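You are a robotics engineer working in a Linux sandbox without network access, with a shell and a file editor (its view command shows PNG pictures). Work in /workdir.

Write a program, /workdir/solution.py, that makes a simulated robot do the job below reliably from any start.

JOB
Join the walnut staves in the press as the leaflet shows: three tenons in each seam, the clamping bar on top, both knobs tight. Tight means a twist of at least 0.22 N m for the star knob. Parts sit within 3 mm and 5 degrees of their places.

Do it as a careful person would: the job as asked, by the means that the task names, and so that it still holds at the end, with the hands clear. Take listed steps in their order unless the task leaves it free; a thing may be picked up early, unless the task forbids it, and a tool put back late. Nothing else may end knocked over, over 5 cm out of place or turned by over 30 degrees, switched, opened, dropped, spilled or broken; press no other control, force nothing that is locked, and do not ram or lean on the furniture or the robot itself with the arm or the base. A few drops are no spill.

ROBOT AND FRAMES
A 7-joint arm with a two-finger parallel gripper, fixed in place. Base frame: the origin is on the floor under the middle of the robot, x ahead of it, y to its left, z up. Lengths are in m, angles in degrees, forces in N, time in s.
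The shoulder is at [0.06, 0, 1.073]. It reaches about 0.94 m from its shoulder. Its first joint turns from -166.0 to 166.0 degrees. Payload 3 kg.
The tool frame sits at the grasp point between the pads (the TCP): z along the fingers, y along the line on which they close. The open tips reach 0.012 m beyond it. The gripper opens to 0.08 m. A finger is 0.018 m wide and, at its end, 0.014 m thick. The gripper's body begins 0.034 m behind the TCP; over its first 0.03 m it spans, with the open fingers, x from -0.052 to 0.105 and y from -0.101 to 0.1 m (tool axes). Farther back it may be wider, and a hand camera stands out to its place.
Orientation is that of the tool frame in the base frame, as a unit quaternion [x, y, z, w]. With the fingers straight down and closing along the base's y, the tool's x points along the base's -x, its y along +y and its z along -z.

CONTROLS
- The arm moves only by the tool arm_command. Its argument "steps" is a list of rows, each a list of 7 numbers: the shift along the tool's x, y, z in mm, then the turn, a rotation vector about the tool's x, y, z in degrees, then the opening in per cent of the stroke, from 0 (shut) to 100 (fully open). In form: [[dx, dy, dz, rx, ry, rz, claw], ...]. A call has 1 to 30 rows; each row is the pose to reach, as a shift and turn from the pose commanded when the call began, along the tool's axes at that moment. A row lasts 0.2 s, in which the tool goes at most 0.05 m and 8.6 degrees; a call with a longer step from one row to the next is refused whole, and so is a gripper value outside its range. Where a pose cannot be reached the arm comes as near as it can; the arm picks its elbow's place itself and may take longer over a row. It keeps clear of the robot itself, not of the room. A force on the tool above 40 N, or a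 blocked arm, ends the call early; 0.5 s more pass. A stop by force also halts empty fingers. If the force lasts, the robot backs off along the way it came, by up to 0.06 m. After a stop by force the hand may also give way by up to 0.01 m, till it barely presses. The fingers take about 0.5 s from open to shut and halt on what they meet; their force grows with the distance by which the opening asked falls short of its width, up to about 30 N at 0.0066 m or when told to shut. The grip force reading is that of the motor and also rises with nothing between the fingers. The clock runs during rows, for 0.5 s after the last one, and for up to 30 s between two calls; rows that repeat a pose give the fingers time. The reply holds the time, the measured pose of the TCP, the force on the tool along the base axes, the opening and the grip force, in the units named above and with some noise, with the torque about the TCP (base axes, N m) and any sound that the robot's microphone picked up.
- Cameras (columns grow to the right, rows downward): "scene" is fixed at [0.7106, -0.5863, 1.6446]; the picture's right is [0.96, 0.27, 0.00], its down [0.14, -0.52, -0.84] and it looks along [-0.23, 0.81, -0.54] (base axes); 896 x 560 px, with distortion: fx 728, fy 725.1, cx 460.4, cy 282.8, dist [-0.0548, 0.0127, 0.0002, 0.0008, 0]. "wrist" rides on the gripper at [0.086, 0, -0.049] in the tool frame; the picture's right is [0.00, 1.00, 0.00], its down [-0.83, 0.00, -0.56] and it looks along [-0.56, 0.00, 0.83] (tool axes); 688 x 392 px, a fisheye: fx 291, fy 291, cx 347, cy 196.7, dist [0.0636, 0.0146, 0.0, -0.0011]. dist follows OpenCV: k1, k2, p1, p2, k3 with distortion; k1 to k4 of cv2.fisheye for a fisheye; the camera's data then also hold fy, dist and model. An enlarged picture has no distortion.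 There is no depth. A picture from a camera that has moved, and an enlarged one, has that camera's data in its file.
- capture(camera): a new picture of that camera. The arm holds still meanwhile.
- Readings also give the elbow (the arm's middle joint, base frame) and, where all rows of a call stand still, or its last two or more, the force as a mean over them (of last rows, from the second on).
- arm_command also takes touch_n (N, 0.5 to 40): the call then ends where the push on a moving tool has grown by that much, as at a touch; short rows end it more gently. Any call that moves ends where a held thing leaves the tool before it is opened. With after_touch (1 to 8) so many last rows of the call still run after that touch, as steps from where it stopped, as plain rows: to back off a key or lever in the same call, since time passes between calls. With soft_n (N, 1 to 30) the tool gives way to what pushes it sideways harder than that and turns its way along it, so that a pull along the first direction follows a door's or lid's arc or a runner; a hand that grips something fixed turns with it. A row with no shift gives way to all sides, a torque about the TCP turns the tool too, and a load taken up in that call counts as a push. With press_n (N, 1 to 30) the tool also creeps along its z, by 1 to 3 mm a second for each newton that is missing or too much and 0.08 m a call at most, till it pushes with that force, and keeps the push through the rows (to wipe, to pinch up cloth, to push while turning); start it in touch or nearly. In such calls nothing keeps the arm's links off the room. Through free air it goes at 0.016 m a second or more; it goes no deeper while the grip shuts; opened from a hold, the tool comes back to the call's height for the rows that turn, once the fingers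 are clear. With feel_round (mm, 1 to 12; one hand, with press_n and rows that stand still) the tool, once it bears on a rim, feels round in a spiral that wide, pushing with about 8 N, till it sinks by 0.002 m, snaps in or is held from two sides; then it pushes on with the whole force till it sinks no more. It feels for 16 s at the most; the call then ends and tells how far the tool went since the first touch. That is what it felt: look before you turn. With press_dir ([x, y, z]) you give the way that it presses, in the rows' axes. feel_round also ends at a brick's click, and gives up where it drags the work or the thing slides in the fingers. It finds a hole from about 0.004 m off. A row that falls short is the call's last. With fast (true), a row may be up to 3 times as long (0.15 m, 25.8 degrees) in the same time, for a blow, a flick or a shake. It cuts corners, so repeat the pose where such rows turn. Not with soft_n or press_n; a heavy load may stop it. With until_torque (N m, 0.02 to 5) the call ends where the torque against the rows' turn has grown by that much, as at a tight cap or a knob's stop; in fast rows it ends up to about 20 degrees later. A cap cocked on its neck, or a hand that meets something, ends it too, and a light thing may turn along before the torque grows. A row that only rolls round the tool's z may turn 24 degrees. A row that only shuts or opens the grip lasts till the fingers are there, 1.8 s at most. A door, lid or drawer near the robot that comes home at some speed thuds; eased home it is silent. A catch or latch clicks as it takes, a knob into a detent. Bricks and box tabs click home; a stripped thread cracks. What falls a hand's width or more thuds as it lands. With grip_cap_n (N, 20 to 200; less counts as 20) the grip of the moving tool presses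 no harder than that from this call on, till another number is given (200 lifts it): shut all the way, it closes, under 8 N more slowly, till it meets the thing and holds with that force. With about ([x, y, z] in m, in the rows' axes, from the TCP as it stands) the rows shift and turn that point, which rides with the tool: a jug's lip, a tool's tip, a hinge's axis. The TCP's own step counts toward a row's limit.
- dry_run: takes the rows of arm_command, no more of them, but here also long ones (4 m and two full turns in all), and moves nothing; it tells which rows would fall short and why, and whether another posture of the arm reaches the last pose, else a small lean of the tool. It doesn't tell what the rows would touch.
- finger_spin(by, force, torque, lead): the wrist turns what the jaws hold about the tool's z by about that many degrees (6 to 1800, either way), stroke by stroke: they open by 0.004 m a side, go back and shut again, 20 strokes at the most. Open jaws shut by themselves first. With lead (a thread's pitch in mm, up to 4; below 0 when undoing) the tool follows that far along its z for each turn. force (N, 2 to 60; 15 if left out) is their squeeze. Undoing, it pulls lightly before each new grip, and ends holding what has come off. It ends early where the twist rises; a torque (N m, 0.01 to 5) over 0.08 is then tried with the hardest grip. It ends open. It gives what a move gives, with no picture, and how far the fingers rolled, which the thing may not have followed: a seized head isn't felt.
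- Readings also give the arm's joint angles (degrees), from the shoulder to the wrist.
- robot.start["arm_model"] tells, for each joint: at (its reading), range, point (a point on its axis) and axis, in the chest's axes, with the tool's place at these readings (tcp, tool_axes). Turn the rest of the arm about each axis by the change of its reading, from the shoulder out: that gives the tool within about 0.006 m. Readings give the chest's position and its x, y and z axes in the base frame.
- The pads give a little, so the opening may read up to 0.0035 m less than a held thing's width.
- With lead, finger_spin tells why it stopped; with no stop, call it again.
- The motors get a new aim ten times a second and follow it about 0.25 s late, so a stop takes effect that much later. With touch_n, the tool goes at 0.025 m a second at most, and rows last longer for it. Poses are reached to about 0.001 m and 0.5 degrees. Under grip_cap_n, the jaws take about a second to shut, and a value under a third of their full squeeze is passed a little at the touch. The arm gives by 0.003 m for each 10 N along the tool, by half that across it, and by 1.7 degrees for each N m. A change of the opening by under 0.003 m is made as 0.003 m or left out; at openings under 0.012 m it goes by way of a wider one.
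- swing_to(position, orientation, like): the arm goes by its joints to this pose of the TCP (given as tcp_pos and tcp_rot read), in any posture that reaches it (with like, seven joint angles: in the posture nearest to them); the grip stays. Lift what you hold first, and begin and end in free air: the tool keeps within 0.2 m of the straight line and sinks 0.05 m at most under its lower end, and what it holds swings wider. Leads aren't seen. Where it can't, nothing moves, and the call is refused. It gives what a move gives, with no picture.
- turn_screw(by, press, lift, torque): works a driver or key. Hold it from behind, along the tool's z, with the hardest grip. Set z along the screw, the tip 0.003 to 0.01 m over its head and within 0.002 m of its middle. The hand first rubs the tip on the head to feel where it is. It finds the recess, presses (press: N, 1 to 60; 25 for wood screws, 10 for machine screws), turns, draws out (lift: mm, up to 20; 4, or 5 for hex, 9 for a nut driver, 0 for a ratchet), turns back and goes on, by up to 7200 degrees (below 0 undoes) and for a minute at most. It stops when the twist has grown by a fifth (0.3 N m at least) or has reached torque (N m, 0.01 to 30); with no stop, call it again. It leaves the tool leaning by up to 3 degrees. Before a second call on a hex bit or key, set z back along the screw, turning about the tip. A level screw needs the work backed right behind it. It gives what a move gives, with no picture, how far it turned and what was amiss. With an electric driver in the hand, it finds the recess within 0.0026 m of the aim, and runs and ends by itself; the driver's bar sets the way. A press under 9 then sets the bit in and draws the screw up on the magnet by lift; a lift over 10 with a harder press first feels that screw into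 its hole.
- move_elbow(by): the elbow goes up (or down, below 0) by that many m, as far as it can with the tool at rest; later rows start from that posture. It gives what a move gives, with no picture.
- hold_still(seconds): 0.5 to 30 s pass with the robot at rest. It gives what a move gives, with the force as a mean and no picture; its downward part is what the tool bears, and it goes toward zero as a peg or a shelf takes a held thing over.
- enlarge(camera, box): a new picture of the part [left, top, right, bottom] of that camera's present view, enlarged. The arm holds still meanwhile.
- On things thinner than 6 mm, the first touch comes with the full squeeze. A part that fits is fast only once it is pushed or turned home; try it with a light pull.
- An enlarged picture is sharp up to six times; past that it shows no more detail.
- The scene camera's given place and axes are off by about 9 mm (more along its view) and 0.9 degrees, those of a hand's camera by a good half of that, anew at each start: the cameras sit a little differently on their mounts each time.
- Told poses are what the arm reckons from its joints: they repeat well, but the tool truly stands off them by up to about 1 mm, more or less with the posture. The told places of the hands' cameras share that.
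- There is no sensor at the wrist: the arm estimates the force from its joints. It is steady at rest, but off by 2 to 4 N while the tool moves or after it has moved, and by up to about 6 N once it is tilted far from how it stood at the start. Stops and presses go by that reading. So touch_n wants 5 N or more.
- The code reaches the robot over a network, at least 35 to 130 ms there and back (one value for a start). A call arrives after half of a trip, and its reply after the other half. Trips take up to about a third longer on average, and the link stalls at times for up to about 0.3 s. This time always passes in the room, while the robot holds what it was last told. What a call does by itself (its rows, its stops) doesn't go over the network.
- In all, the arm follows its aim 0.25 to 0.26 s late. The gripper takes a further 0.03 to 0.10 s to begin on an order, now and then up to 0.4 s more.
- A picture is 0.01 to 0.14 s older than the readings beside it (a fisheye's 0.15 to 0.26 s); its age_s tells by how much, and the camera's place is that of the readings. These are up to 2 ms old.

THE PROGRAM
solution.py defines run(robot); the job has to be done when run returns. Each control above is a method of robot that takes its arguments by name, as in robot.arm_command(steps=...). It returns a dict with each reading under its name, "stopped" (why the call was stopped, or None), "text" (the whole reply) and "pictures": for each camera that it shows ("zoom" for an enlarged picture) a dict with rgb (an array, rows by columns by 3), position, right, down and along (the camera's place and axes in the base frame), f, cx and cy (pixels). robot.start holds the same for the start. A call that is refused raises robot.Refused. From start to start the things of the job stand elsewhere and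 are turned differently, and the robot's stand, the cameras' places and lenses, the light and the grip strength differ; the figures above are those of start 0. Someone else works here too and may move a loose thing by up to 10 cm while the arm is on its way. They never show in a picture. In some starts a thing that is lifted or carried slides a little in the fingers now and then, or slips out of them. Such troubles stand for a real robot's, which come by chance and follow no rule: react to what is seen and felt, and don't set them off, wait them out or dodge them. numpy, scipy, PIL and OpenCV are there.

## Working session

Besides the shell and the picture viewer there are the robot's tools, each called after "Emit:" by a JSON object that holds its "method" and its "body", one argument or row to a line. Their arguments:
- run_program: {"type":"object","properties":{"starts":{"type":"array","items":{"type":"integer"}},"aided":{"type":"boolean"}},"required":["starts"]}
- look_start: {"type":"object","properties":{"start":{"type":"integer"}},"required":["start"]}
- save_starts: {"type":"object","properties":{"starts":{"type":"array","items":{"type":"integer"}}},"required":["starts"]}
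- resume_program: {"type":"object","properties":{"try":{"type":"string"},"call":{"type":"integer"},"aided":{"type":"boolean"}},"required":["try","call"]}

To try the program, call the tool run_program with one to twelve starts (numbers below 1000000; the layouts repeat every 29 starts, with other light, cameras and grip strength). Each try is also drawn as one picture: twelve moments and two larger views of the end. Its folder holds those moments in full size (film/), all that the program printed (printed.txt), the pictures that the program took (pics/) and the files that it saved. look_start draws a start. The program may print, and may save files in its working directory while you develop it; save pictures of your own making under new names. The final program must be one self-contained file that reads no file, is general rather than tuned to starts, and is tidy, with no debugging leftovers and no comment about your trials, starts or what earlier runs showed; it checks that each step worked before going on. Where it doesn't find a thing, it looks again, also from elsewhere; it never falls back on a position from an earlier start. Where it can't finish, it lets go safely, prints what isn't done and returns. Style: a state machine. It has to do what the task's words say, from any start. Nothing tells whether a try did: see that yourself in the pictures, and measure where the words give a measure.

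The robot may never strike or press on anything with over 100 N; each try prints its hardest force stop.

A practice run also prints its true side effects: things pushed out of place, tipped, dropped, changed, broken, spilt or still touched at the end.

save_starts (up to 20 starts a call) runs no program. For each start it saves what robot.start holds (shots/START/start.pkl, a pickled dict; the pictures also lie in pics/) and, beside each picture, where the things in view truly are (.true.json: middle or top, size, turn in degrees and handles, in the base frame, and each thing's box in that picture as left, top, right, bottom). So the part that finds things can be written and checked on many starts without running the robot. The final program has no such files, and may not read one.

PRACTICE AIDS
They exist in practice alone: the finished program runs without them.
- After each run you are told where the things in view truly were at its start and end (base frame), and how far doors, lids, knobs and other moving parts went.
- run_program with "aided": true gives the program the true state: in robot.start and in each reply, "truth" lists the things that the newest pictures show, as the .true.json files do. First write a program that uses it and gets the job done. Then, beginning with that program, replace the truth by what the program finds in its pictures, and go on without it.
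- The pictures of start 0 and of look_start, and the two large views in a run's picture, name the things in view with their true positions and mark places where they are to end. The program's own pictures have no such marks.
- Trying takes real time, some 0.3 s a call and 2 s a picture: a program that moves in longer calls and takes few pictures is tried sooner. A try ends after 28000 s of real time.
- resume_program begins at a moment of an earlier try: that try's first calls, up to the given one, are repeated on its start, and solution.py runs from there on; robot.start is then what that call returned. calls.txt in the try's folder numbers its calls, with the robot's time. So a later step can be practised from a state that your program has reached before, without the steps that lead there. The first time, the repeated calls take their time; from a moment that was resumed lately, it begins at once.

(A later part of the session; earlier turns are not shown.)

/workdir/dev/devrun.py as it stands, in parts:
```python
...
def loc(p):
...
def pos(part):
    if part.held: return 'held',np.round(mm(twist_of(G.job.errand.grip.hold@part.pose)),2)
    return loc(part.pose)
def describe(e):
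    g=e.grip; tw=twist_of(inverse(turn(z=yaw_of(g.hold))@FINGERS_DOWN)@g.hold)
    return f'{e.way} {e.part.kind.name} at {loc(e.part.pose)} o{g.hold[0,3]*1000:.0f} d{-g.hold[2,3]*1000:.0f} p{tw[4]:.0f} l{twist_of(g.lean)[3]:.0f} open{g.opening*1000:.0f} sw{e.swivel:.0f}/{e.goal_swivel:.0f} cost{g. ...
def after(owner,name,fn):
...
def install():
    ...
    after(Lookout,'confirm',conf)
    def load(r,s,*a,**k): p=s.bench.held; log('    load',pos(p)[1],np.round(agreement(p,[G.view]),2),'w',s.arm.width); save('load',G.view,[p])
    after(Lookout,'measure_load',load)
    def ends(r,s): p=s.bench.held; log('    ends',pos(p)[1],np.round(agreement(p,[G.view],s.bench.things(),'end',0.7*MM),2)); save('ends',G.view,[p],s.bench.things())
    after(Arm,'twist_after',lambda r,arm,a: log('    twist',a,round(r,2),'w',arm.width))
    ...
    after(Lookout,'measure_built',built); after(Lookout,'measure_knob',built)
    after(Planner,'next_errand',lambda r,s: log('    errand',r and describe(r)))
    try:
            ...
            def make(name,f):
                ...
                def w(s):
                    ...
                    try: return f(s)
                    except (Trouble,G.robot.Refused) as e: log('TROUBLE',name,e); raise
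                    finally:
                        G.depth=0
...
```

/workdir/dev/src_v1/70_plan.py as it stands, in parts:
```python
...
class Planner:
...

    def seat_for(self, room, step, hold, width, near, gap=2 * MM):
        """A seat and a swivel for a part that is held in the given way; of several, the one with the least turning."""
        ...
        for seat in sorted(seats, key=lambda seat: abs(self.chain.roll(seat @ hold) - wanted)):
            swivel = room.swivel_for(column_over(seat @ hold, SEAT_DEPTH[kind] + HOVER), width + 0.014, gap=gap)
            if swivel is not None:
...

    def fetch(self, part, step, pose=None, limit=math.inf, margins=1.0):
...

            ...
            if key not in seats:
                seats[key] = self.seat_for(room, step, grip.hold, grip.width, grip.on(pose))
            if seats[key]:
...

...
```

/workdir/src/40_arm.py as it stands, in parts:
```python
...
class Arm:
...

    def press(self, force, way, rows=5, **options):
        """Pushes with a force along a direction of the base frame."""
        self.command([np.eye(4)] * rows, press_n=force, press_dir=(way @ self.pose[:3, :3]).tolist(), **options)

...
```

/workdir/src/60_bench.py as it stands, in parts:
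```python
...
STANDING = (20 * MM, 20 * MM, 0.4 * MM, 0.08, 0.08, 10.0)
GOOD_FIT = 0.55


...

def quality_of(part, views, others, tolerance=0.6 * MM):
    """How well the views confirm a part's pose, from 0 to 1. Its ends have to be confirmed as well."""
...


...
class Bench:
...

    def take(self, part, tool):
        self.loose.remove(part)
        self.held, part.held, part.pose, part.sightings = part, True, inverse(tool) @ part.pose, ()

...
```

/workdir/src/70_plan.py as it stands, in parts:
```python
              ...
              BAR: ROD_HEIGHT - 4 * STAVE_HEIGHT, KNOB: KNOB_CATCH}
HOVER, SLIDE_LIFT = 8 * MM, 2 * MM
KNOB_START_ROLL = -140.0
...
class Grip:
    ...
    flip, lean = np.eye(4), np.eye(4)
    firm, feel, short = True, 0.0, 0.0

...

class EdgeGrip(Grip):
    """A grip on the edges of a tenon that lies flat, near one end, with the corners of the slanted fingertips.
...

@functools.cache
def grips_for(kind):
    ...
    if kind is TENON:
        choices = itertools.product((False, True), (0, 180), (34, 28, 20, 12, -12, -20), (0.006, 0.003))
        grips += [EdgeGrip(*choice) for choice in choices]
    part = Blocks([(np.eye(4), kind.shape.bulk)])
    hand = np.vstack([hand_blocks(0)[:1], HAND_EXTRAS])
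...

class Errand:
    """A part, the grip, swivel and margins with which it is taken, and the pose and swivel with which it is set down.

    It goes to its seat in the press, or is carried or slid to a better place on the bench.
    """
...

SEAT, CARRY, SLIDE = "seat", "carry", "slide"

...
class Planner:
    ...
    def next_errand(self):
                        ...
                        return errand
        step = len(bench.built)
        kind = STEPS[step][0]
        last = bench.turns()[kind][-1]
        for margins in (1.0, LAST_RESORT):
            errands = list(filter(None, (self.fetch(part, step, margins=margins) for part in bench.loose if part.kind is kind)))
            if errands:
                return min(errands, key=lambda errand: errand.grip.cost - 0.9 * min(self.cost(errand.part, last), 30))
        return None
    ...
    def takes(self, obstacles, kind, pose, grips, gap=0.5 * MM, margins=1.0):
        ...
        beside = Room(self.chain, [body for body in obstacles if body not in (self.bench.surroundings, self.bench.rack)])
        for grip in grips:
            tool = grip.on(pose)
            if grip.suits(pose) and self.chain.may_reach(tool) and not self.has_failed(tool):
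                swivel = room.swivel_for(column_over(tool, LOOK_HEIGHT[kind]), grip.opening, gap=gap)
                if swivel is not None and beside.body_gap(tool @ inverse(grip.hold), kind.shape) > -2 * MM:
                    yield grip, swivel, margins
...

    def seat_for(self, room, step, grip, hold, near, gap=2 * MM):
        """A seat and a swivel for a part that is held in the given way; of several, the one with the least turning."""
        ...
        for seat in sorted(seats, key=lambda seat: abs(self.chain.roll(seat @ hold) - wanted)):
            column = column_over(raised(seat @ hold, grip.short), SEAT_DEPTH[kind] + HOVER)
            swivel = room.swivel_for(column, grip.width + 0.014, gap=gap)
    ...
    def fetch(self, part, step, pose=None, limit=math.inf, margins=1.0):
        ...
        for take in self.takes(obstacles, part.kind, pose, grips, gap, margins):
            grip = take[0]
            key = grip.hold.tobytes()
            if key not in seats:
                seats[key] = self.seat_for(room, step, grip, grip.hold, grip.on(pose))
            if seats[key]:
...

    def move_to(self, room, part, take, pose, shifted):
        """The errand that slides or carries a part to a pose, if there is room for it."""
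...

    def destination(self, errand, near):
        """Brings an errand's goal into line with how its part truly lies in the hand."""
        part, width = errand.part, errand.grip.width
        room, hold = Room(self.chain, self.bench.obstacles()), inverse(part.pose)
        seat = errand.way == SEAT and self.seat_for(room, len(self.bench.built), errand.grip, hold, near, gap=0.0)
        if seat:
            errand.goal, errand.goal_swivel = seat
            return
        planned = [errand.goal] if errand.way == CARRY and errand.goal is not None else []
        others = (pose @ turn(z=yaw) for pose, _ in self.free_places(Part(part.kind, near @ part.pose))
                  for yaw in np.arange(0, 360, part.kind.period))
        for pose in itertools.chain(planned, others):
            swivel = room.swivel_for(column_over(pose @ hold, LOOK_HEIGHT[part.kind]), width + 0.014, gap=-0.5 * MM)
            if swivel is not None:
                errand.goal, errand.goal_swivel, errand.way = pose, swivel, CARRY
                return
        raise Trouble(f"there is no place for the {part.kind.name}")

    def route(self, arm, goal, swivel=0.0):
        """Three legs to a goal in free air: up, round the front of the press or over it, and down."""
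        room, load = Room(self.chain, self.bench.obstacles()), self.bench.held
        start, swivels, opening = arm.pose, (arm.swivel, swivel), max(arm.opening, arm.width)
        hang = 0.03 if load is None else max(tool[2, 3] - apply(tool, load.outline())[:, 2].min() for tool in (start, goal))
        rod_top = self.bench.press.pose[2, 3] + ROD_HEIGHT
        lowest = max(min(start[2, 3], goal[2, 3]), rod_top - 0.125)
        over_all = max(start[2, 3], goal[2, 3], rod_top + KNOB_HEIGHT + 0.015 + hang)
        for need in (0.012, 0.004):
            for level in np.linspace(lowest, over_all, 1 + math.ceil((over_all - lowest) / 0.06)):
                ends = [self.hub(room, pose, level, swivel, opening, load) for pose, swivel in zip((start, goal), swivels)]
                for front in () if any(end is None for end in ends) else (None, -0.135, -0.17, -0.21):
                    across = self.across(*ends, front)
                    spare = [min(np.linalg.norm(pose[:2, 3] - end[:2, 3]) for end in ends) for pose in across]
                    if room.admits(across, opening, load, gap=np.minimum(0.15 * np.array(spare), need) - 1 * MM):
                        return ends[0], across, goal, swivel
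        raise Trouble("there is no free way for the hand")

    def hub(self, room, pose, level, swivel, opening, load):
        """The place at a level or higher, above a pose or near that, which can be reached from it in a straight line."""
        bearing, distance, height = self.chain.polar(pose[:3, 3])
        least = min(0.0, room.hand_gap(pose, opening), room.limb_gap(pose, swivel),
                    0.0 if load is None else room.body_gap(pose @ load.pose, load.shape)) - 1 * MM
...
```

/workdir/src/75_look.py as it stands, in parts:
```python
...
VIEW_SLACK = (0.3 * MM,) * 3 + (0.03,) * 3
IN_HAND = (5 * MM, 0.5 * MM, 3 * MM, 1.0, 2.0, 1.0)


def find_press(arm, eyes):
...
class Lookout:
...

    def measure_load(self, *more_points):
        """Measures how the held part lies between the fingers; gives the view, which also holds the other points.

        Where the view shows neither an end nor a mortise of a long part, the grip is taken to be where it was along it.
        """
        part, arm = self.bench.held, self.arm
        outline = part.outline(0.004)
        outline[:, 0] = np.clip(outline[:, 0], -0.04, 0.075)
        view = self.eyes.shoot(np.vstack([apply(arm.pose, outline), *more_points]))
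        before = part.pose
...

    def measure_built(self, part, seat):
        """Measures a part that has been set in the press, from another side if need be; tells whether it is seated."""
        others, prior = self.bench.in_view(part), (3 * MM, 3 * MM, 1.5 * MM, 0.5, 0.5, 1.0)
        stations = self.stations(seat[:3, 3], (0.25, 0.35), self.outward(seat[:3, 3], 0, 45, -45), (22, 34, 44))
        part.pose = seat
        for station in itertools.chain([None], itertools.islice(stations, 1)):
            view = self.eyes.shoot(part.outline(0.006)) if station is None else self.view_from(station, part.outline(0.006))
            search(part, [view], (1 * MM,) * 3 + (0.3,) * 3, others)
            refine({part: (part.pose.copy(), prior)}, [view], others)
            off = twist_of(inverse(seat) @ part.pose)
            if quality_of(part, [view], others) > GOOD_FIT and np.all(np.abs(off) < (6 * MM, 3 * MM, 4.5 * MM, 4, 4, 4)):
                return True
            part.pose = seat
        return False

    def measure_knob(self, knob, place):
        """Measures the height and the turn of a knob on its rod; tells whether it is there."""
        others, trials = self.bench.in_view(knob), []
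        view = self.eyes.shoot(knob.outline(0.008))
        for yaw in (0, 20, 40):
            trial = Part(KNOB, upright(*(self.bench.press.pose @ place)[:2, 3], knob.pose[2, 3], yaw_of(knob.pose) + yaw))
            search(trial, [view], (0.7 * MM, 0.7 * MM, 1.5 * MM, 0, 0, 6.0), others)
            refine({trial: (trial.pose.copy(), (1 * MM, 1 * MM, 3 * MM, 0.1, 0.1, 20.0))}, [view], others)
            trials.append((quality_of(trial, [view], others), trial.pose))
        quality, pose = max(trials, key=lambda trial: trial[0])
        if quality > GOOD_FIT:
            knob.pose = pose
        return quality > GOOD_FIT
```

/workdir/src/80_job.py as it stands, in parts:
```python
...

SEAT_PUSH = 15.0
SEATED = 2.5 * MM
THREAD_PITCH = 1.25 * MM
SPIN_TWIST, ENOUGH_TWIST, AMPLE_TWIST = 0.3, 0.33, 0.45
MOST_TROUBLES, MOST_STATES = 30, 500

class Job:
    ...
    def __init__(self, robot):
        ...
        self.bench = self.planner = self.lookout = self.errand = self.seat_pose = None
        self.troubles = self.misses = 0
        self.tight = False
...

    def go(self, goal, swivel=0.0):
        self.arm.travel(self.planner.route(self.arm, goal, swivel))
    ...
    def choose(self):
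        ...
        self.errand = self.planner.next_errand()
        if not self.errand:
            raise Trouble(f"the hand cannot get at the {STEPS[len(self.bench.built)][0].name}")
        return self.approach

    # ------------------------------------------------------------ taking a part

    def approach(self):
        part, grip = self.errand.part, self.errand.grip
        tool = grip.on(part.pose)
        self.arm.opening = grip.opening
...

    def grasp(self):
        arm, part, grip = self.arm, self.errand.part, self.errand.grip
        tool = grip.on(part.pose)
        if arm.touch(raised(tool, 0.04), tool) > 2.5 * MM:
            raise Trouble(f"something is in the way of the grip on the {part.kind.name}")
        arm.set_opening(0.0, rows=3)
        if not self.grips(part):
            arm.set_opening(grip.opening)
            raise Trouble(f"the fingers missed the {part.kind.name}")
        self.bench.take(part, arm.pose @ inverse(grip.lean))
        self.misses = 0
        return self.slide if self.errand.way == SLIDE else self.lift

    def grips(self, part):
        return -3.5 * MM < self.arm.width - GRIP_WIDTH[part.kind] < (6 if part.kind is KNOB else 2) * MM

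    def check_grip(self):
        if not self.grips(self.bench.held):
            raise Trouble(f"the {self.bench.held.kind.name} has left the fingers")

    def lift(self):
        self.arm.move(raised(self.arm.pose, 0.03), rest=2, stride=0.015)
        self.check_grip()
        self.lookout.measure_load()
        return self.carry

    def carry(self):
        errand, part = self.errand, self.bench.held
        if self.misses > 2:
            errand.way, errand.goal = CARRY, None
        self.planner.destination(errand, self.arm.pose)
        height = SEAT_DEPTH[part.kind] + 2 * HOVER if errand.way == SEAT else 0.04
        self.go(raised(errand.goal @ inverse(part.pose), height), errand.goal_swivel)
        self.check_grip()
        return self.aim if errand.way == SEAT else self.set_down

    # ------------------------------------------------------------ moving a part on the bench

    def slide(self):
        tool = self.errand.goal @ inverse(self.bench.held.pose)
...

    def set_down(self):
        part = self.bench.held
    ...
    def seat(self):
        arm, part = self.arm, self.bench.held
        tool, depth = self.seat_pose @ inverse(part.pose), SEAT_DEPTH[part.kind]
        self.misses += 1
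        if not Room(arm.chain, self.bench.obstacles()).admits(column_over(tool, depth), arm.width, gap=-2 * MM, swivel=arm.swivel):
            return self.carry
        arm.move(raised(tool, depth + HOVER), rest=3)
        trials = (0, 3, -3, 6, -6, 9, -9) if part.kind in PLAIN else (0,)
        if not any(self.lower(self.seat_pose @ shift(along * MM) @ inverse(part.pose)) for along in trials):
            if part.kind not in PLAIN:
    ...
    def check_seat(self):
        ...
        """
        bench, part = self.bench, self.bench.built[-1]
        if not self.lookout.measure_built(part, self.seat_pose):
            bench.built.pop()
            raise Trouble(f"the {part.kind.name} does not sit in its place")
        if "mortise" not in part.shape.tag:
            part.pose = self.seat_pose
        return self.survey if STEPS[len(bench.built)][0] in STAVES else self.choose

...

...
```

```bash
cd /workdir; PYTHONPATH=dev python3 - <<'E'
from ed import *
f='src/80_job.py'
sub(f,'MOST_TROUBLES, MOST_STATES = 30, 500','MOST_MISSES, MOST_DEAD_ENDS, MOST_TROUBLES, MOST_STATES = 3, 3, 30, 500')
cut(f,'''        self.troubles = self.misses = 0''','''    def go(self''','''        self.troubles = self.misses = self.dead_ends = 0
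        self.tight = False

    def run(self, state):
        ways_out = {self.give_up: self.retire, self.retire: None}
        for count in itertools.count():
            spent = count > MOST_STATES or self.troubles > MOST_TROUBLES or self.dead_ends >= MOST_DEAD_ENDS
            if spent and state not in ways_out:
                state = self.give_up
            try:
                state = state()
            except Exception as trouble:
                print(f"Trouble in state {state.__name__}: {trouble}")
                self.troubles += 1
                state = ways_out.get(state, self.recover)
            if state is None:
                return self.report()

''')
cut(f,'''        if not self.errand:''','''    # ------------------------------------------------------------ taking''','''        if not self.errand:
            self.dead_ends += 1
            kind = STEPS[len(self.bench.built)][0]
            raise Trouble(f"no {kind.name} is " + ("within the hand's reach" if any(
                part.kind is kind for part in self.bench.loose) else "to be found"))
        self.dead_ends = 0
        return self.approach

''')
cut(f,'''    def grasp(self):''','''    # ------------------------------------------------------------ moving a part''','''    def grasp(self):
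        arm, part, grip = self.arm, self.errand.part, self.errand.grip
        tool = grip.on(part.pose)
        self.planner.failed.append(tool)
        if arm.touch(raised(tool, 0.04), raised(tool, -grip.feel), force=6.0 if grip.feel else 8.0) > 2.5 * MM + grip.feel:
            raise Trouble(f"something is in the way of the grip on the {part.kind.name}")
        arm.set_opening(0.0, rows=3)
        if not grip.holds(arm.width):
            arm.set_opening(grip.opening)
            self.bench.forget(part)
            raise Trouble(f"the fingers missed the {part.kind.name}")
        self.planner.failed.pop()
        self.bench.take(part, arm.pose @ inverse(grip.lean), grip.flip)
        self.misses = 0
        return self.slide if self.errand.way == SLIDE else self.lift

    def check_grip(self):
        if not self.errand.grip.holds(self.arm.width):
            raise Trouble(f"the {self.bench.held.kind.name} has left the fingers")

    def lift(self):
        self.arm.move(raised(self.arm.pose, 0.03), rest=2, stride=0.015)
        self.check_grip()
        self.lookout.measure_load()
        return self.carry

    def carry(self):
        """Takes the part to its seat or its new place. One that will not seat is set down, to be taken afresh."""
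        errand, part = self.errand, self.bench.held
        if self.misses >= MOST_MISSES:
            errand.way, errand.goal = CARRY, None
        self.planner.destination(errand, self.arm.pose)
        height = SEAT_DEPTH[part.kind] + errand.grip.short + 2 * HOVER if errand.way == SEAT else 0.04
        self.go(raised(errand.goal @ inverse(part.pose), height), errand.goal_swivel)
        self.seat_pose = errand.goal
        self.check_grip()
        return self.aim if errand.way == SEAT else self.set_down

''')
sub('src/60_bench.py','''    def take(self, part, tool):
        self.loose.remove(part)
        self.held, part.held, part.pose, part.sightings = part, True, inverse(tool) @ part.pose, ()''','''    def take(self, part, tool, flip):
        self.loose.remove(part)
        self.held, part.held, part.pose, part.sightings = part, True, inverse(tool) @ part.pose @ flip, ()''')
sub(f,'''        tool, depth = self.seat_pose @ inverse(part.pose), SEAT_DEPTH[part.kind]
''','''        tool, depth = raised(self.seat_pose @ inverse(part.pose), self.errand.grip.short), SEAT_DEPTH[part.kind]
''')
sub(f,'self.lower(self.seat_pose @ shift(along * MM) @ inverse(part.pose))','self.lower(shift(*along * MM * self.seat_pose[:3, 0]) @ tool)')
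cut(f,'''        bench, part = self.bench, self.bench.built[-1]
        if not self.lookout.measure_built''','''        return self.survey if STEPS''','''        bench, part = self.bench, self.bench.built[-1]
        if not self.lookout.measure_built(part, self.seat_pose):
            bench.built.pop()
            bench.loose += [part] if part.sightings else []
            raise Trouble(f"the {part.kind.name} does not sit in its place")
        if "mortise" not in part.shape.tag:
            part.pose = self.seat_pose
''')
cut('src/75_look.py','    def measure_built','    def measure_knob','''    def measure_built(self, part, seat):
        """Measures a part that has been set in the press, from another side if need be; tells whether it is seated.

        One that is seen to stand higher keeps that pose, with the view as its sighting.
        """
        others, prior = self.bench.in_view(part), (3 * MM, 3 * MM, 1.5 * MM, 0.5, 0.5, 1.0)
        stations = self.stations(seat[:3, 3], (0.25, 0.35), self.outward(seat[:3, 3], 0, 45, -45), (22, 34, 44))
        points = Part(part.kind, raised(seat, 0.005)).outline(0.008)
        for station in itertools.chain([None], itertools.islice(stations, 2)):
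            view = self.eyes.shoot(points) if station is None else self.view_from(station, points)
            trials = []
            for height in np.linspace(0, SEAT_DEPTH[part.kind], 1 if station is None else 5):
                part.pose = raised(seat, height)
                search(part, [view], (1 * MM,) * 3 + (0.3,) * 3, others)
                refine({part: (part.pose.copy(), prior)}, [view], others)
                trials.append((quality_of(part, [view], others), part.pose))
            quality, part.pose = max(trials, key=lambda trial: trial[0])
            if quality > GOOD_FIT and colour_share(part, [view], others) > 0.2:
                if np.all(np.abs(twist_of(inverse(seat) @ part.pose)) < (6 * MM, 3 * MM, 4.5 * MM, 4, 4, 4)):
                    part.sightings = ()
                    return True
                part.sightings, seen = [view], part.pose
            part.pose = seat
        if part.sightings:
            part.pose = seen
        return not part.sightings and colour_share(part, [view], others) > 0.7

''')
cut(f,'''        if bench.held and not self.grips(bench.held):''','''    def retire(self):''','''        part = bench.held
        if part and self.errand.grip.holds(arm.width):
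            self.misses = max(self.misses, self.troubles_with(part))
            arm.touch(raised(arm.pose, SEAT_DEPTH[part.kind] * (arm.pose[2, 3] < SAFE_HEIGHT) + HOVER), force=15.0)
            return self.lift
        if part and self.errand.way == SEAT and np.linalg.norm((arm.pose @ part.pose - self.errand.goal)[:2, 3]) < 0.01:
            self.let_go(bench.built)
            part.pose = self.seat_pose = self.errand.goal
            return self.check_knob if part.kind is KNOB else self.check_seat
        bench.held = None
        arm.set_opening(max(arm.opening, arm.width + 0.01))
        if arm.pose[2, 3] < SAFE_HEIGHT:
            arm.touch(raised(arm.pose, 0.05), force=15.0)
        return self.survey

    def give_up(self):
        """Sets down what the hand holds, on a free place if the hand can get to one."""
        if self.bench and self.bench.held:
            self.misses = MOST_MISSES
            try:
                self.carry()
            finally:
                self.arm.touch(at_height(self.arm.pose, TABLE), force=6.0)
                self.let_go(self.bench.loose)
        return self.retire if self.bench else None

''')
sub(f,'''            self.misses = max(self.misses, self.troubles_with(part))
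            arm.touch(raised(arm.pose, SEAT_DEPTH[part.kind] * (arm.pose[2, 3] < SAFE_HEIGHT) + HOVER), force=15.0)
            return self.lift
''','''            self.misses += 1
            if arm.pose[2, 3] < SAFE_HEIGHT:
                arm.touch(raised(arm.pose, SEAT_DEPTH[part.kind] + 2 * HOVER), force=15.0)
            return self.check_load
''')
sub(f,'''        self.arm.move(raised(self.arm.pose, 0.03), rest=2, stride=0.015)
        self.check_grip()
''','''        self.arm.move(raised(self.arm.pose, 0.03), rest=2, stride=0.015)
        return self.check_load

    def check_load(self):
        self.check_grip()
''')
sub(f,'''        self.misses += 1
        if not Room(arm.chain, self.bench.obstacles()).admits(column_over(tool, depth), arm.width, gap=-2 * MM, swivel=arm.swivel):
            return self.carry
''','''        if not Room(arm.chain, self.bench.obstacles()).admits(column_over(tool, depth), arm.width, gap=-2 * MM, swivel=arm.swivel):
            self.misses += 1
            return self.carry
''')
sub(f,'SEATED = 2.5 * MM\n','SEATED = 2.5 * MM\nSAFE_HEIGHT = 1.08\n')
sub('src/70_plan.py','''                if swivel is not None and beside.body_gap(tool @ inverse(grip.hold), kind.shape) > -2 * MM:''','''                if swivel is not None and beside.body_gap(tool @ inverse(grip.hold), kind.shape) > overlap - 2 * MM:''')
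sub('src/70_plan.py','''        for grip in grips:
            tool = grip.on(pose)
''','''        overlap = min(beside.body_gap(pose, kind.shape), 0.0)
        for grip in grips:
            tool = grip.on(pose)
''')
sub('dev/devrun.py',"G.job.errand.grip.hold@part.pose","G.job.errand.grip.hold@part.pose",1)
sub('dev/devrun.py',"except (Trouble,G.robot.Refused) as e: log('TROUBLE',name,e); raise","except (Trouble,G.robot.Refused) as e: log('TROUBLE',name,e); raise\n                    except Exception: log('TROUBLE',traceback.format_exc()); raise")
sub('dev/devrun.py',"    after(Planner,'next_errand'","""    def fallen(r,kind,spot,views,known,others):
        log('    fallen',kind.name,loc(shift(*spot))[:3],r and (loc(r.pose),round(lean_of(r.pose)),round(quality_of(r,views,others),2)))
        for i,v in enumerate(views): save(f'fallen{i}',v,[r] if r else [],others)
    after(sol,'find_fallen',fallen)
    after(Planner,'next_errand'""")
sub('dev/devrun.py',"""    return f'{e.way} {e.part.kind.name} at""","""    if isinstance(g,EdgeGrip): return f'{e.way} EDGE at {loc(e.part.pose)} tool {loc(g.on(e.part.pose))} tilt {180-lean_of(g.on(e.part.pose)):.0f} sw{e.swivel:.0f}/{e.goal_swivel:.0f} cost{g.cost:.1f} -> {loc(e.goal)}'
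    return f'{e.way} {e.part.kind.name} at""")
E
./build.sh; cat > dev/t_flat.py <<'E'
# offline: can a flat tenon at random places be fetched?
from t_plan import *
rng=np.random.default_rng(1)
for s in map(int,sys.argv[1:]):
    out=[]
    for step in (1,6,11):
      for k in range(6):
        ch,b=world(s); 
        for i in range(step):
            kind,place=STEPS[i]; p=[q for q in b.loose if q.kind is kind][0]; b.loose.remove(p); p.pose=b.press.pose@place; b.built.append(p)
        t=[q for q in b.loose if q.kind is TENON][0]; b.loose.remove(t)
        room=Room(ch,b.obstacles(b.surroundings))
        while True:
            x,y=rng.uniform(-0.1,0.42),rng.uniform(-0.2,0.05); pose=b.press.pose@upright(x,y,-0.014,rng.uniform(0,360))@turn(x=90)
            if room.body_gap(pose,TENON.shape)>0.002: break
        t.pose=pose; t.sightings=[1]; b.loose.append(t); pl=Planner(ch,b); t0=time.time()
        e=pl.fetch(t,step); takes=list(pl.takes(b.obstacles(t),TENON,pose,grips_for(TENON)))
        if e:
            q=ch.solve(e.goal@e.grip.hold,e.goal_swivel); r='ok'
            try:
                b.take(t,e.grip.on(t.pose),e.grip.flip); pl.route(NS(pose=raised(e.grip.on(pose),0.03),swivel=e.swivel,opening=0,width=0.022),raised(e.goal@e.grip.hold,0.043),e.goal_swivel)
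            except Trouble: r='NOROUTE'
            print(s,step,f'{x:.2f} {y:.2f} gap{room.body_gap(pose,TENON.shape)*1000:.0f} takes{len(takes)} cost{e.grip.cost:.1f} tilt{180-lean_of(e.goal@e.grip.hold):.0f} zy{b.local(e.goal@e.grip.hold)[1,2]:.1f} xz{(e.goal@e.grip.hold)[2,0]:.1f}',q.round(),r)
        else: print(s,step,f'{x:.2f} {y:.2f} gap{room.body_gap(pose,TENON.shape)*1000:.0f} takes{len(takes)} NONE')
E
python3 dev/t_flat.py 4 10 9 | sed 's/  */ /g'
```

```text
4 1 0.33 -0.10 gap22 takes0 NONE
4 1 0.01 -0.13 gap6 takes0 NONE
4 1 0.17 -0.17 gap10 takes0 NONE
4 1 0.21 -0.13 gap16 takes2 NONE
4 1 0.16 -0.07 gap2 takes0 NONE
4 1 0.31 -0.15 gap9 takes4 NONE
4 6 0.04 -0.20 gap24 takes10 cost5.0 tilt78 zy1.0 xz1.0 [ 71. 23. 0. 135. -149. 59. -11.] ok
4 6 0.40 -0.16 gap30 takes4 cost5.0 tilt78 zy1.0 xz1.0 [ 71. 23. 0. 135. -149. 59. -11.] ok
4 6 0.33 -0.18 gap31 takes12 cost5.0 tilt78 zy1.0 xz1.0 [ 71. 23. 0. 135. -149. 59. -11.] ok
4 6 0.26 -0.16 gap23 takes10 cost5.0 tilt78 zy1.0 xz1.0 [ 71. 23. 0. 135. -149. 59. -11.] ok
4 6 -0.10 -0.13 gap12 takes16 cost5.0 tilt78 zy1.0 xz1.0 [ 71. 23. 0. 135. -149. 59. -11.] ok
4 6 0.26 -0.17 gap30 takes10 cost5.0 tilt78 zy1.0 xz1.0 [ 71. 23. 0. 135. -149. 59. -11.] ok
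4 11 0.29 -0.05 gap4 takes12 NONE
4 11 0.26 -0.07 gap26 takes4 NONE
4 11 0.30 -0.07 gap37 takes6 NONE
4 11 0.34 -0.17 gap32 takes24 NONE
4 11 0.23 -0.03 gap10 takes0 NONE
4 11 0.29 -0.09 gap52 takes12 NONE
10 1 0.37 -0.20 gap57 takes16 cost5.0 tilt78 zy1.0 xz1.0 [ 20. 33. 0. 130. -157. 62. -7.] ok
10 1 0.21 0.00 gap3 takes0 NONE
10 1 -0.03 -0.14 gap20 takes16 cost5.0 tilt78 zy1.0 xz1.0 [ 20. 33. 0. 130. -157. 62. -7.] ok
10 1 0.30 -0.07 gap17 takes0 NONE
10 1 -0.08 -0.15 gap8 takes0 NONE
10 1 0.20 -0.16 gap18 takes2 NONE
10 6 -0.08 -0.16 gap4 takes0 NONE
10 6 0.05 -0.18 gap41 takes24 NONE
10 6 0.24 -0.05 gap5 takes0 NONE
10 6 0.10 -0.20 gap30 takes10 NONE
10 6 0.36 -0.12 gap17 takes0 NONE
10 6 0.33 -0.18 gap25 takes10 NONE
10 11 0.35 -0.10 gap31 takes10 NONE
10 11 0.23 -0.05 gap5 takes0 NONE
10 11 0.25 -0.03 gap4 takes4 NONE
10 11 0.29 -0.18 gap88 takes22 NONE
10 11 0.22 -0.14 gap32 takes20 NONE
10 11 0.39 -0.04 gap8 takes8 NONE
9 1 -0.07 -0.19 gap4 takes8 NONE
9 1 0.09 -0.19 gap52 takes12 cost5.0 tilt78 zy1.0 xz1.0 [ -22. 41. 0. 113. -152. 54. -12.] ok
9 1 -0.08 -0.18 gap7 takes2 cost6.0 tilt78 zy1.0 xz1.0 [ -22. 41. 0. 113. -152. 54. -12.] ok
9 1 0.00 -0.14 gap7 takes0 NONE
9 1 0.32 0.03 gap53 takes0 NONE
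9 1 0.23 -0.10 gap4 takes0 NONE
9 6 0.12 -0.17 gap3 takes12 cost3.0 tilt62 zy0.9 xz-0.9 [-103. 68. 70. 121. -155. 50. 104.] ok
9 6 0.39 0.00 gap56 takes4 NONE
9 6 0.22 -0.14 gap22 takes0 NONE
9 6 0.25 -0.09 gap5 takes0 NONE
9 6 0.38 0.01 gap59 takes2 NONE
9 6 0.27 0.04 gap12 takes12 cost3.0 tilt62 zy0.9 xz-0.9 [-103. 68. 70. 121. -155. 50. 104.] ok
9 11 0.27 -0.02 gap47 takes16 cost3.0 tilt62 zy0.9 xz-0.9 [-113. 53. 70. 121. -152. 33. 108.] ok
9 11 0.36 0.03 gap76 takes12 cost3.0 tilt62 zy0.9 xz-0.9 [-113. 53. 70. 121. -152. 33. 108.] ok
9 11 -0.09 -0.16 gap17 takes8 cost3.0 tilt62 zy0.9 xz-0.9 [-113. 53. 70. 121. -152. 33. 108.] ok
9 11 0.18 -0.11 gap4 takes0 NONE
9 11 0.38 0.02 gap66 takes10 cost3.0 tilt62 zy0.9 xz-0.9 [-113. 53. 70. 121. -152. 33. 108.] ok
9 11 0.31 -0.03 gap19 takes14 cost3.0 tilt62 zy0.9 xz-0.9 [-113. 53. 70. 121. -152. 33. 108.] ok
```

```bash
cd /workdir; PYTHONPATH=dev python3 - <<'E'
from ed import *
p='src/70_plan.py'; f='src/80_job.py'; l='src/75_look.py'
sub(p,'firm, feel, short = True, 0.0, 0.0','firm, feel = True, 0.0')
cut(p,'class EdgeGrip(Grip):','@functools.cache','''def on_flat_tenon(face, yaw, pitch, along, above):
    """The tool pose whose lowest fingertip edge is that far from a flat tenon's end, and that far above its middle."""
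    tool = turn(z=yaw) @ FINGERS_DOWN @ turn(y=pitch)
    edge = apply(tool, (-9 * MM * np.sign(pitch), 0, 12 * MM))
    return turn(z=face) @ turn(x=-90) @ turn(z=90) @ shift(*((along, 0, above) - edge)) @ tool


class EdgeGrip(Grip):
    """A grip with the very fingertips on the edges of a tenon that lies flat. They feel for the surface first."""

    feel, width, widths = 4 * MM, TENON_WIDTH, TENON_WIDTH + np.array([-3.5, 2]) * MM

    def __init__(self, other_end, face, yaw, pitch, play):
        toward_tip = pitch * math.cos(math.radians(yaw))
        self.hold = on_flat_tenon(face, yaw, pitch, (3 if toward_tip > 0 else 9 if pitch else 1) * MM, -1.5 * MM)
        self.flip = TENON.turned_over if other_end else np.eye(4)
        self.opening = self.width + 2 * play
        self.cost = 3 + abs(toward_tip - 10) / 15 + yaw / 400 + (play < 0.005)


class TipGrip(Grip):
    """The shut fingertips pressed on a tenon that lies flat, to drag it."""

    firm, feel, width, opening, widths = False, 4 * MM, 0.0, 0.0, (-1.0, 3 * MM)

    def __init__(self, face, yaw, pitch):
        self.hold = on_flat_tenon(face, yaw, pitch, TENON_LENGTH / 2, TENON_THICKNESS / 2)
        self.cost = 7 + abs(pitch) / 15


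''')
sub(p,'''        choices = itertools.product((False, True), (0, 180), (34, 28, 20, 12, -12, -20), (0.006, 0.003))
        grips += [EdgeGrip(*choice) for choice in choices]
''','''        slants = [(0, pitch) for pitch in (0, 10, 20, 32, -10)] + [(180, pitch) for pitch in (0, 10, -10, -20)]
        grips += [EdgeGrip(end, face, *slant, play) for end, face, slant, play
                  in itertools.product((False, True), (0, 180), slants, (0.006, 0.003))]
        grips += [TipGrip(*choice) for choice in itertools.product((0, 180), range(0, 360, 15), (0, 15, 30))]
''')
sub(p,'column_over(raised(seat @ hold, grip.short), SEAT_DEPTH[kind] + HOVER)','column_over(seat @ hold, SEAT_DEPTH[kind] + HOVER)')
sub(p,'''            column = column_over(seat @ hold, SEAT_DEPTH[kind] + HOVER)
            swivel = room.swivel_for(column, grip.width + 0.014, gap=gap)''','''            swivel = room.swivel_for(column_over(seat @ hold, SEAT_DEPTH[kind] + HOVER), width + 0.014, gap=gap)''')
sub(p,'def seat_for(self, room, step, grip, hold, near','def seat_for(self, room, step, hold, width, near')
sub(p,'self.seat_for(room, step, grip, grip.hold, grip.on(pose))','self.seat_for(room, step, grip.hold, grip.width, grip.on(pose))')
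sub(p,'''            grip = take[0]
''','''            grip = take[0]
            if isinstance(grip, EdgeGrip):
                return Errand(part, take, None, 0.0, CARRY)
''')
sub(f,' + errand.grip.short + 2 * HOVER',' + 2 * HOVER')
sub(f,'raised(self.seat_pose @ inverse(part.pose), self.errand.grip.short), SEAT','self.seat_pose @ inverse(part.pose), SEAT')
cut(p,'    def destination(','    def route(','''    def destination(self, errand, near):
        """Brings an errand's goal into line with how its part truly lies in the hand.

        A part that cannot be seated so goes to a free place, if possible to one from which it is easily fetched.
        """
        part, width = errand.part, errand.grip.width
        room, hold = Room(self.chain, self.bench.obstacles()), inverse(part.pose)
        seat = errand.way == SEAT and self.seat_for(room, len(self.bench.built), hold, width, near, gap=0.0)
        if seat:
            errand.goal, errand.goal_swivel = seat
            return
        planned = [errand.goal] if errand.way == CARRY and errand.goal is not None else []
        step, free = self.bench.turns()[part.kind][0], self.free_places(Part(part.kind, near @ part.pose))
        others = (pose @ turn(z=yaw) for limit in (1.1, 5, None) for pose, _ in free
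                  if limit is None or self.fetch(part, step, pose, limit) for yaw in np.arange(0, 360, part.kind.period))
        for pose in itertools.chain(planned, others):
            swivel = room.swivel_for(column_over(pose @ hold, LOOK_HEIGHT[part.kind]), width + 0.014, gap=-0.5 * MM)
            if swivel is not None:
                errand.goal, errand.goal_swivel, errand.way = pose, swivel, CARRY
                return
        raise Trouble(f"there is no place for the {part.kind.name}")

    def upending(self, tenon, near):
        """Tool poses that press the tip of a tenon against the top of a rod, till it hangs straight from the fingers."""
        pivot, angle = apply(tenon.pose, (0, 0, -PIVOT)), hang_angle(tenon)
        side, room, ways = np.sign(angle), Room(self.chain, self.bench.obstacles()), []
        for end, yaw in itertools.product((1, -1), range(0, 360, 30)):
            frame, tools = self.bench.press.pose @ upright(end * ROD_PLACE, 0, ROD_HEIGHT + 18 * MM, yaw), []
            for left in np.linspace(1, 0, 25):
                slope = math.radians(min(abs(angle), 40) * left)
                apart = ROD_RADIUS + TENON_THICKNESS / 2 * math.cos(slope) + (TENON_LENGTH - PIVOT - 1 * MM) * math.sin(slope)
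                pitch = side * math.degrees(slope) - angle * left
                tools.append(frame @ shift(-side * apart) @ FINGERS_DOWN @ turn(y=pitch) @ shift(*-pivot))
            back = shift(*-side * 8 * MM * frame[:3, 0])
            tools = [back @ tools[0], *tools, back @ tools[-1]]
            if room.admits(tools[::4], TENON_WIDTH, gap=3 * MM):
                first, last = (self.chain.solve(tools[k]) for k in (0, -2))
                ways.append((abs(first[4]) + abs(last[6] - self.chain.roll(near)) / 4 + 3 * max(0, 30 - first[5]), tools))
        if not ways:
            raise Trouble("there is no room to turn the tenon upright")
        return min(ways, key=lambda way: way[0])[1]

''')
sub(p,'''class Errand:''','''def hang_angle(tenon):
    """By how much a tenon in the hand points from the fingers' direction toward the tool's x."""
    return math.degrees(math.atan2(-tenon.pose[0, 2], -tenon.pose[2, 2]))


class Errand:''')
sub(p,'HOVER, SLIDE_LIFT = 8 * MM, 2 * MM','HOVER, SLIDE_LIFT, PIVOT = 8 * MM, 2 * MM, 5 * MM')
# ---- dragging
sub(p,'''        step = len(bench.built)
        kind = STEPS[step][0]
        last =''','''        step = len(bench.built)
        kind = STEPS[step][0]
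        for tenon in [part for part in bench.loose if part.kind is kind is TENON and part.sightings]:
            errand = self.fetch(tenon, step) or self.drag_clear(tenon, step)
            if errand:
                return errand
        last =''')
sub(p,'''    def move_to(self''','''    def drag_clear(self, tenon, step):
        """The errand that drags a flat tenon to the nearest place on the bench where it can be gripped."""
        bench = self.bench
        obstacles, bulk = bench.obstacles(tenon), tenon.shape
        room, beside = Room(self.chain, obstacles), Room(self.chain, bench.obstacles(tenon, bench.surroundings))
        grips = [grip for grip in grips_for(TENON) if isinstance(grip, TipGrip)]
        takes = list(self.takes(obstacles, TENON, tenon.pose, grips, margins=LAST_RESORT))
        least = min(beside.body_gap(raised(tenon.pose, 2 * MM), bulk), 2 * MM) - 1.5 * MM
        for far, way in itertools.product(np.arange(0.02, 0.3, 0.02) if takes else (), range(0, 360, 20)):
            moves = [shift(*share * far * turn(z=way)[:3, 0]) for share in np.linspace(0, 1, 2 + int(far / 0.01))]
            goal = moves[-1] @ tenon.pose
            landed = raised(goal, TABLE + TENON_THICKNESS / 2 - (goal @ TENON.centre)[2, 3])
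            if (bench.on_top(Part(TENON, goal).outline(), 0.03) and beside.body_gap(landed, bulk) > 0.01
                    and all(beside.body_gap(raised(move @ tenon.pose, 2 * MM), bulk) > least for move in moves)
                    and self.fetch(tenon, step, raised(landed, 2.5 * MM))):
                for take in takes:
                    if room.admits([move @ take[0].on(tenon.pose) for move in moves], 0.0, gap=-2 * MM, swivel=take[1]):
                        return Errand(tenon, take, goal, take[1], DRAG)
        return None

    def move_to(self''')
sub(p,'SEAT, CARRY, SLIDE = "seat", "carry", "slide"','SEAT, CARRY, SLIDE, DRAG = "seat", "carry", "slide", "drag"')
sub(p,'or is carried or slid to a better place','or is carried, slid or dragged to a better place')
sub(f,'return self.slide if self.errand.way == SLIDE else self.lift','return {SLIDE: self.slide, DRAG: self.drag}.get(self.errand.way, self.lift)')
sub(f,'''    def set_down(self):''','''    def drag(self):
        arm, tenon = self.arm, self.bench.held
        self.bench.held = None
        goal = shift(*(self.errand.goal - arm.pose @ tenon.pose)[:2, 3]) @ arm.pose
        arm.press(DRAG_PUSH, -UP)
        arm.follow(straight(arm.pose, at_height(goal, arm.pose[2, 3]), 0.006), press_n=DRAG_PUSH, press_dir=arm.own(-UP))
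        arm.move(raised(arm.pose, LOOK_HEIGHT[TENON]), stride=0.03)
        return self.survey

    def upend(self):
        """Swings a tenon that was picked up flat, so that it hangs straight from the fingers."""
        arm, tenon = self.arm, self.bench.held
        tools = self.planner.upending(tenon, arm.pose)
        self.go(tools[0])
        self.check_grip()
        arm.follow(tools[1:], rest=2, touch_n=25.0)
        arm.move(raised(arm.pose, 0.035), rest=2, stride=0.015)
        self.check_grip()
        view = self.eyes.shoot(box_points(arm.pose @ shift(z=0.025), (0.045, 0.016, 0.027)))
        before, pivot = tenon.pose, shift(*apply(tenon.pose, (0, 0, -PIVOT)))
        for swung in -hang_angle(tenon) * np.linspace(1, 0, 3):
            tenon.pose = pivot @ turn(y=swung) @ inverse(pivot) @ before
            if fit_in_hand(tenon, view):
                break
        if abs(hang_angle(tenon)) > HANGS_STRAIGHT:
            raise Trouble("the tenon has not swung upright")
        return self.carry

    def set_down(self):''')
sub(f,'''        self.lookout.measure_load()
        return self.carry
''','''        self.lookout.measure_load()
        flat = isinstance(self.errand.grip, EdgeGrip) and abs(hang_angle(self.bench.held)) > HANGS_STRAIGHT
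        return self.upend if flat else self.carry
''')
sub(f,'SEAT_PUSH = 15.0\n','SEAT_PUSH, DRAG_PUSH = 15.0, 6.0\nHANGS_STRAIGHT = 20.0\n')
sub('src/40_arm.py','''    def press(self, force''','''    def own(self, way):
        """A direction of the base frame along the tool's axes."""
        return (way @ self.pose[:3, :3]).tolist()

    def press(self, force''')
sub('src/40_arm.py','press_dir=(way @ self.pose[:3, :3]).tolist(),','press_dir=self.own(way),')
cut(l,'    def measure_load','    def measure_built','''    def measure_load(self, *more_points):
        """Measures how the held part lies between the fingers; gives the view, which also holds the other points."""
        outline = self.bench.held.outline(0.004)
        outline[:, 0] = np.clip(outline[:, 0], -0.04, 0.075)
        view = self.eyes.shoot(np.vstack([apply(self.arm.pose, outline), *more_points]))
        fit_in_hand(self.bench.held, view)
        return view

''')
sub(l,'IN_HAND = (5 * MM, 0.5 * MM, 3 * MM, 1.0, 2.0, 1.0)\n','')
sub('src/60_bench.py','GOOD_FIT = 0.55\n','IN_HAND = (5 * MM, 0.5 * MM, 3 * MM, 1.0, 2.0, 1.0)\nGOOD_FIT = 0.55\n')
sub('src/60_bench.py','''def quality_of(''','''def fit_in_hand(part, view):
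    """Fits a held part, which may have slid between the pads, to a view; tells whether that has worked.

    Where the view shows neither an end nor a mortise of a long part, the grip is taken to be where it was along it.
    """
    before = part.pose
    slides = itertools.product((0, 6, -6, 12, -12), (0, 5, 10, -5, 15), (0, 7, -7, 15, -15, 24, -24))
    for along, down, pitch in sorted(slides, key=np.linalg.norm):
        part.pose = shift(along * MM, 0, down * MM) @ turn(y=pitch) @ before
        search(part, [view], in_own_axes((2 * MM, 0.4 * MM, 1.5 * MM, 0.3, 1.5, 0.3), part.pose))
        refine({part: (part.pose.copy(), in_own_axes(IN_HAND, part.pose))}, [view])
        share, count = agreement(part, [view])
        marks_share, marks = agreement(part, [view], tags=["end", "mortise"])
        if part.kind.is_long and marks < 8:
            part.pose = part.pose @ shift(inverse(part.pose)[0, 3] - inverse(before)[0, 3])
        if share > 0.75 and count > 20 and (marks < 8 or marks_share > 0.7):
            return True
    part.pose = before
    return False


def quality_of(''')
sub('dev/devrun.py',"if isinstance(g,EdgeGrip): return f'{e.way} EDGE at","if not isinstance(g,FaceGrip): return f'{e.way} {type(g).__name__} at")
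sub('dev/devrun.py',"""cost{g.cost:.1f} -> {loc(e.goal)}'
    return""","""cost{g.cost:.1f} -> {e.goal is not None and loc(e.goal)}'
    return""")
cut('dev/devrun.py',"    def load(r,s,*a,**k)","    def ends(","""    def load(r,p,v): log('    load',r,pos(p)[1],np.round(agreement(p,[v]),2),'w',v.opening,*([round(hang_angle(p))] if isinstance(G.job.errand.grip,EdgeGrip) else [])); save('load',v,[p])
    after(sol,'fit_in_hand',load)
""")
cut('dev/t_flat.py',"        e=pl.fetch(t,step)",None,"""        e=pl.fetch(t,step); d=None if e else pl.drag_clear(t,step); r=''
        if e:
            try:
                b.take(t,e.grip.on(t.pose),e.grip.flip); tools=pl.upending(t,e.grip.on(pose)); r=str(ch.solve(tools[0]).round())+str(round(hang_angle(t)))
                pl.route(NS(pose=raised(e.grip.on(pose),0.03),swivel=e.swivel,opening=0,width=0.022),tools[0],0)
                t.pose=shift(0,0,0.004)@turn(x=180)@turn(z=90); pl.destination(e,tools[-1]); r+=str(mm(twist_of(b.local(e.goal))).round())
            except Trouble as x: r+=str(x)
        print(s,step,f'{x:.2f} {y:.2f} gap{room.body_gap(pose,TENON.shape)*1000:.0f}',f'cost{e.grip.cost:.1f} '+r if e else f'drag {mm(twist_of(b.local(d.goal)))[:2].round()} cost{d.grip.cost:.0f}' if d else 'NONE',f'{time.time()-t0:.0f}s')
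""")
sub('dev/t_flat.py','except Trouble as x: r+=str(x)','except Trouble as z: r+=str(z)')
E
./build.sh; (python3 dev/t_flat.py 4 > /tmp/a & python3 dev/t_flat.py 10 9 >/tmp/b; wait; cat /tmp/a /tmp/b) | sed 's/  */ /g; s/\. / /g'
```

```text
4 1 0.33 -0.10 gap22 drag [ 322 -116.] cost7 0s
4 1 0.01 -0.13 gap6 drag [ 11 -154.] cost7 0s
4 1 0.17 -0.17 gap10 drag [ 185 -183.] cost7 1s
4 1 0.21 -0.13 gap16 cost3.0 [ 47 29 0 82 2 110 -178.]80[224 -96 22 0 0 180.] 1s
4 1 0.16 -0.07 gap2 NONE 0s
4 1 0.31 -0.15 gap9 cost3.0 [ 86 30 0 84 -40 79 114.]80[-266 5 22 0 0 -60.] 1s
4 6 0.04 -0.20 gap24 cost3.0 [ 47 29 0 82 2 110 -178.]80[214 -78 22 0 0 180.] 1s
4 6 0.40 -0.16 gap30 cost3.5 [ 47 29 0 82 2 110 2.]-80[214 -78 22 0 0 -0.] 0s
4 6 0.33 -0.18 gap31 cost3.0 [ 86 30 0 84 -40 79 114.]80[-266 5 22 0 0 -60.] 1s
4 6 0.26 -0.16 gap23 cost3.0 [ 47 29 0 82 2 110 -178.]80[214 -78 22 0 0 180.] 0s
4 6 -0.10 -0.13 gap12 cost3.0 [ 86 30 0 84 -40 79 114.]80[-266 5 22 0 0 -60.] 1s
4 6 0.26 -0.17 gap30 cost3.0 [ 47 29 0 82 2 110 -178.]80[214 -78 22 0 0 180.] 0s
4 11 0.29 -0.05 gap4 cost3.0 [ 47 29 0 82 2 110 -178.]80[214 -78 22 0 0 180.] 1s
4 11 0.26 -0.07 gap26 cost3.5 [ 47 29 0 82 2 110 2.]-80[214 -78 22 0 0 -0.] 1s
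4 11 0.30 -0.07 gap37 cost3.0 [ 47 29 0 82 2 110 -178.]80[214 -78 22 0 0 180.] 1s
4 11 0.34 -0.17 gap32 cost3.0 [ 47 29 0 82 2 110 -178.]80[214 -78 22 0 0 180.] 1s
4 11 0.23 -0.03 gap10 cost3.7 [ 47 36 0 72 2 123 -177.]90[226 -50 22 0 0 180.] 0s
4 11 0.29 -0.09 gap52 cost3.0 [ 86 30 0 84 -40 79 114.]80[-266 5 22 0 0 -60.] 1s
10 1 0.33 -0.10 gap38 drag [ 330 -138.] cost7 1s
10 1 0.14 -0.17 gap34 cost3.0 [ -14 36 0 70 11 113 -163.]80[209 -77 22 0 0 150.] 0s
10 1 0.17 -0.17 gap36 cost4.5 [ 21 14 0 109 4 39 -12.]58[-259 8 22 0 0 30.] 1s
10 1 0.30 -0.05 gap5 drag [373 -87.] cost7 0s
10 1 0.21 -0.13 gap3 cost4.5 [ -12 18 0 95 6 84 -163.]58[209 -77 22 0 0 150.] 0s
10 1 0.16 -0.07 gap11 NONE 0s
10 6 0.31 -0.15 gap31 cost3.0 [ 29 19 0 101 -45 66 110.]80[-253 55 22 0 0 -60.] 1s
10 6 -0.00 -0.18 gap24 cost3.0 [ -14 36 0 70 11 113 -163.]80[ 169 -148 22 0 0 150.] 0s
10 6 0.04 -0.20 gap66 cost3.0 [ -14 36 0 70 11 113 -163.]80[ 169 -148 22 0 0 150.] 1s
10 6 0.40 -0.16 gap19 cost3.0 [ -14 36 0 70 11 113 -163.]80[ 169 -148 22 0 0 150.] 0s
10 6 0.33 -0.18 gap46 cost3.0 [ -14 36 0 70 11 113 -163.]80[ 169 -148 22 0 0 150.] 0s
10 6 -0.04 -0.15 gap9 cost4.0 [ 29 19 0 101 -45 66 110.]80[-253 55 22 0 0 -60.] 1s
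10 11 0.29 -0.05 gap13 cost3.0 [ 23 49 0 47 -5 123 -188.]80[-256 42 22 -0 -0 -150.] 0sTraceback (most recent call last):
  File "/workdir/dev/t_flat.py", line 20, in <module>
    b.take(t,e.grip.on(t.pose),e.grip.flip); tools=pl.upending(t,e.grip.on(pose)); r=str(ch.solve(tools[0]).round())+str(round(hang_angle(t)))
                                                   ~~~~~~~~~~~^^^^^^^^^^^^^^^^^^^
  File "/workdir/dev/sol.py", line 1716, in upending
    ways.append((abs(first[4]) + abs(last[6] - self.chain.roll(near)) / 4 + 3 * max(0, 30 - first[5]), tools))
                                     ~~~~^^^
TypeError: 'NoneType' object is not subscriptable
```

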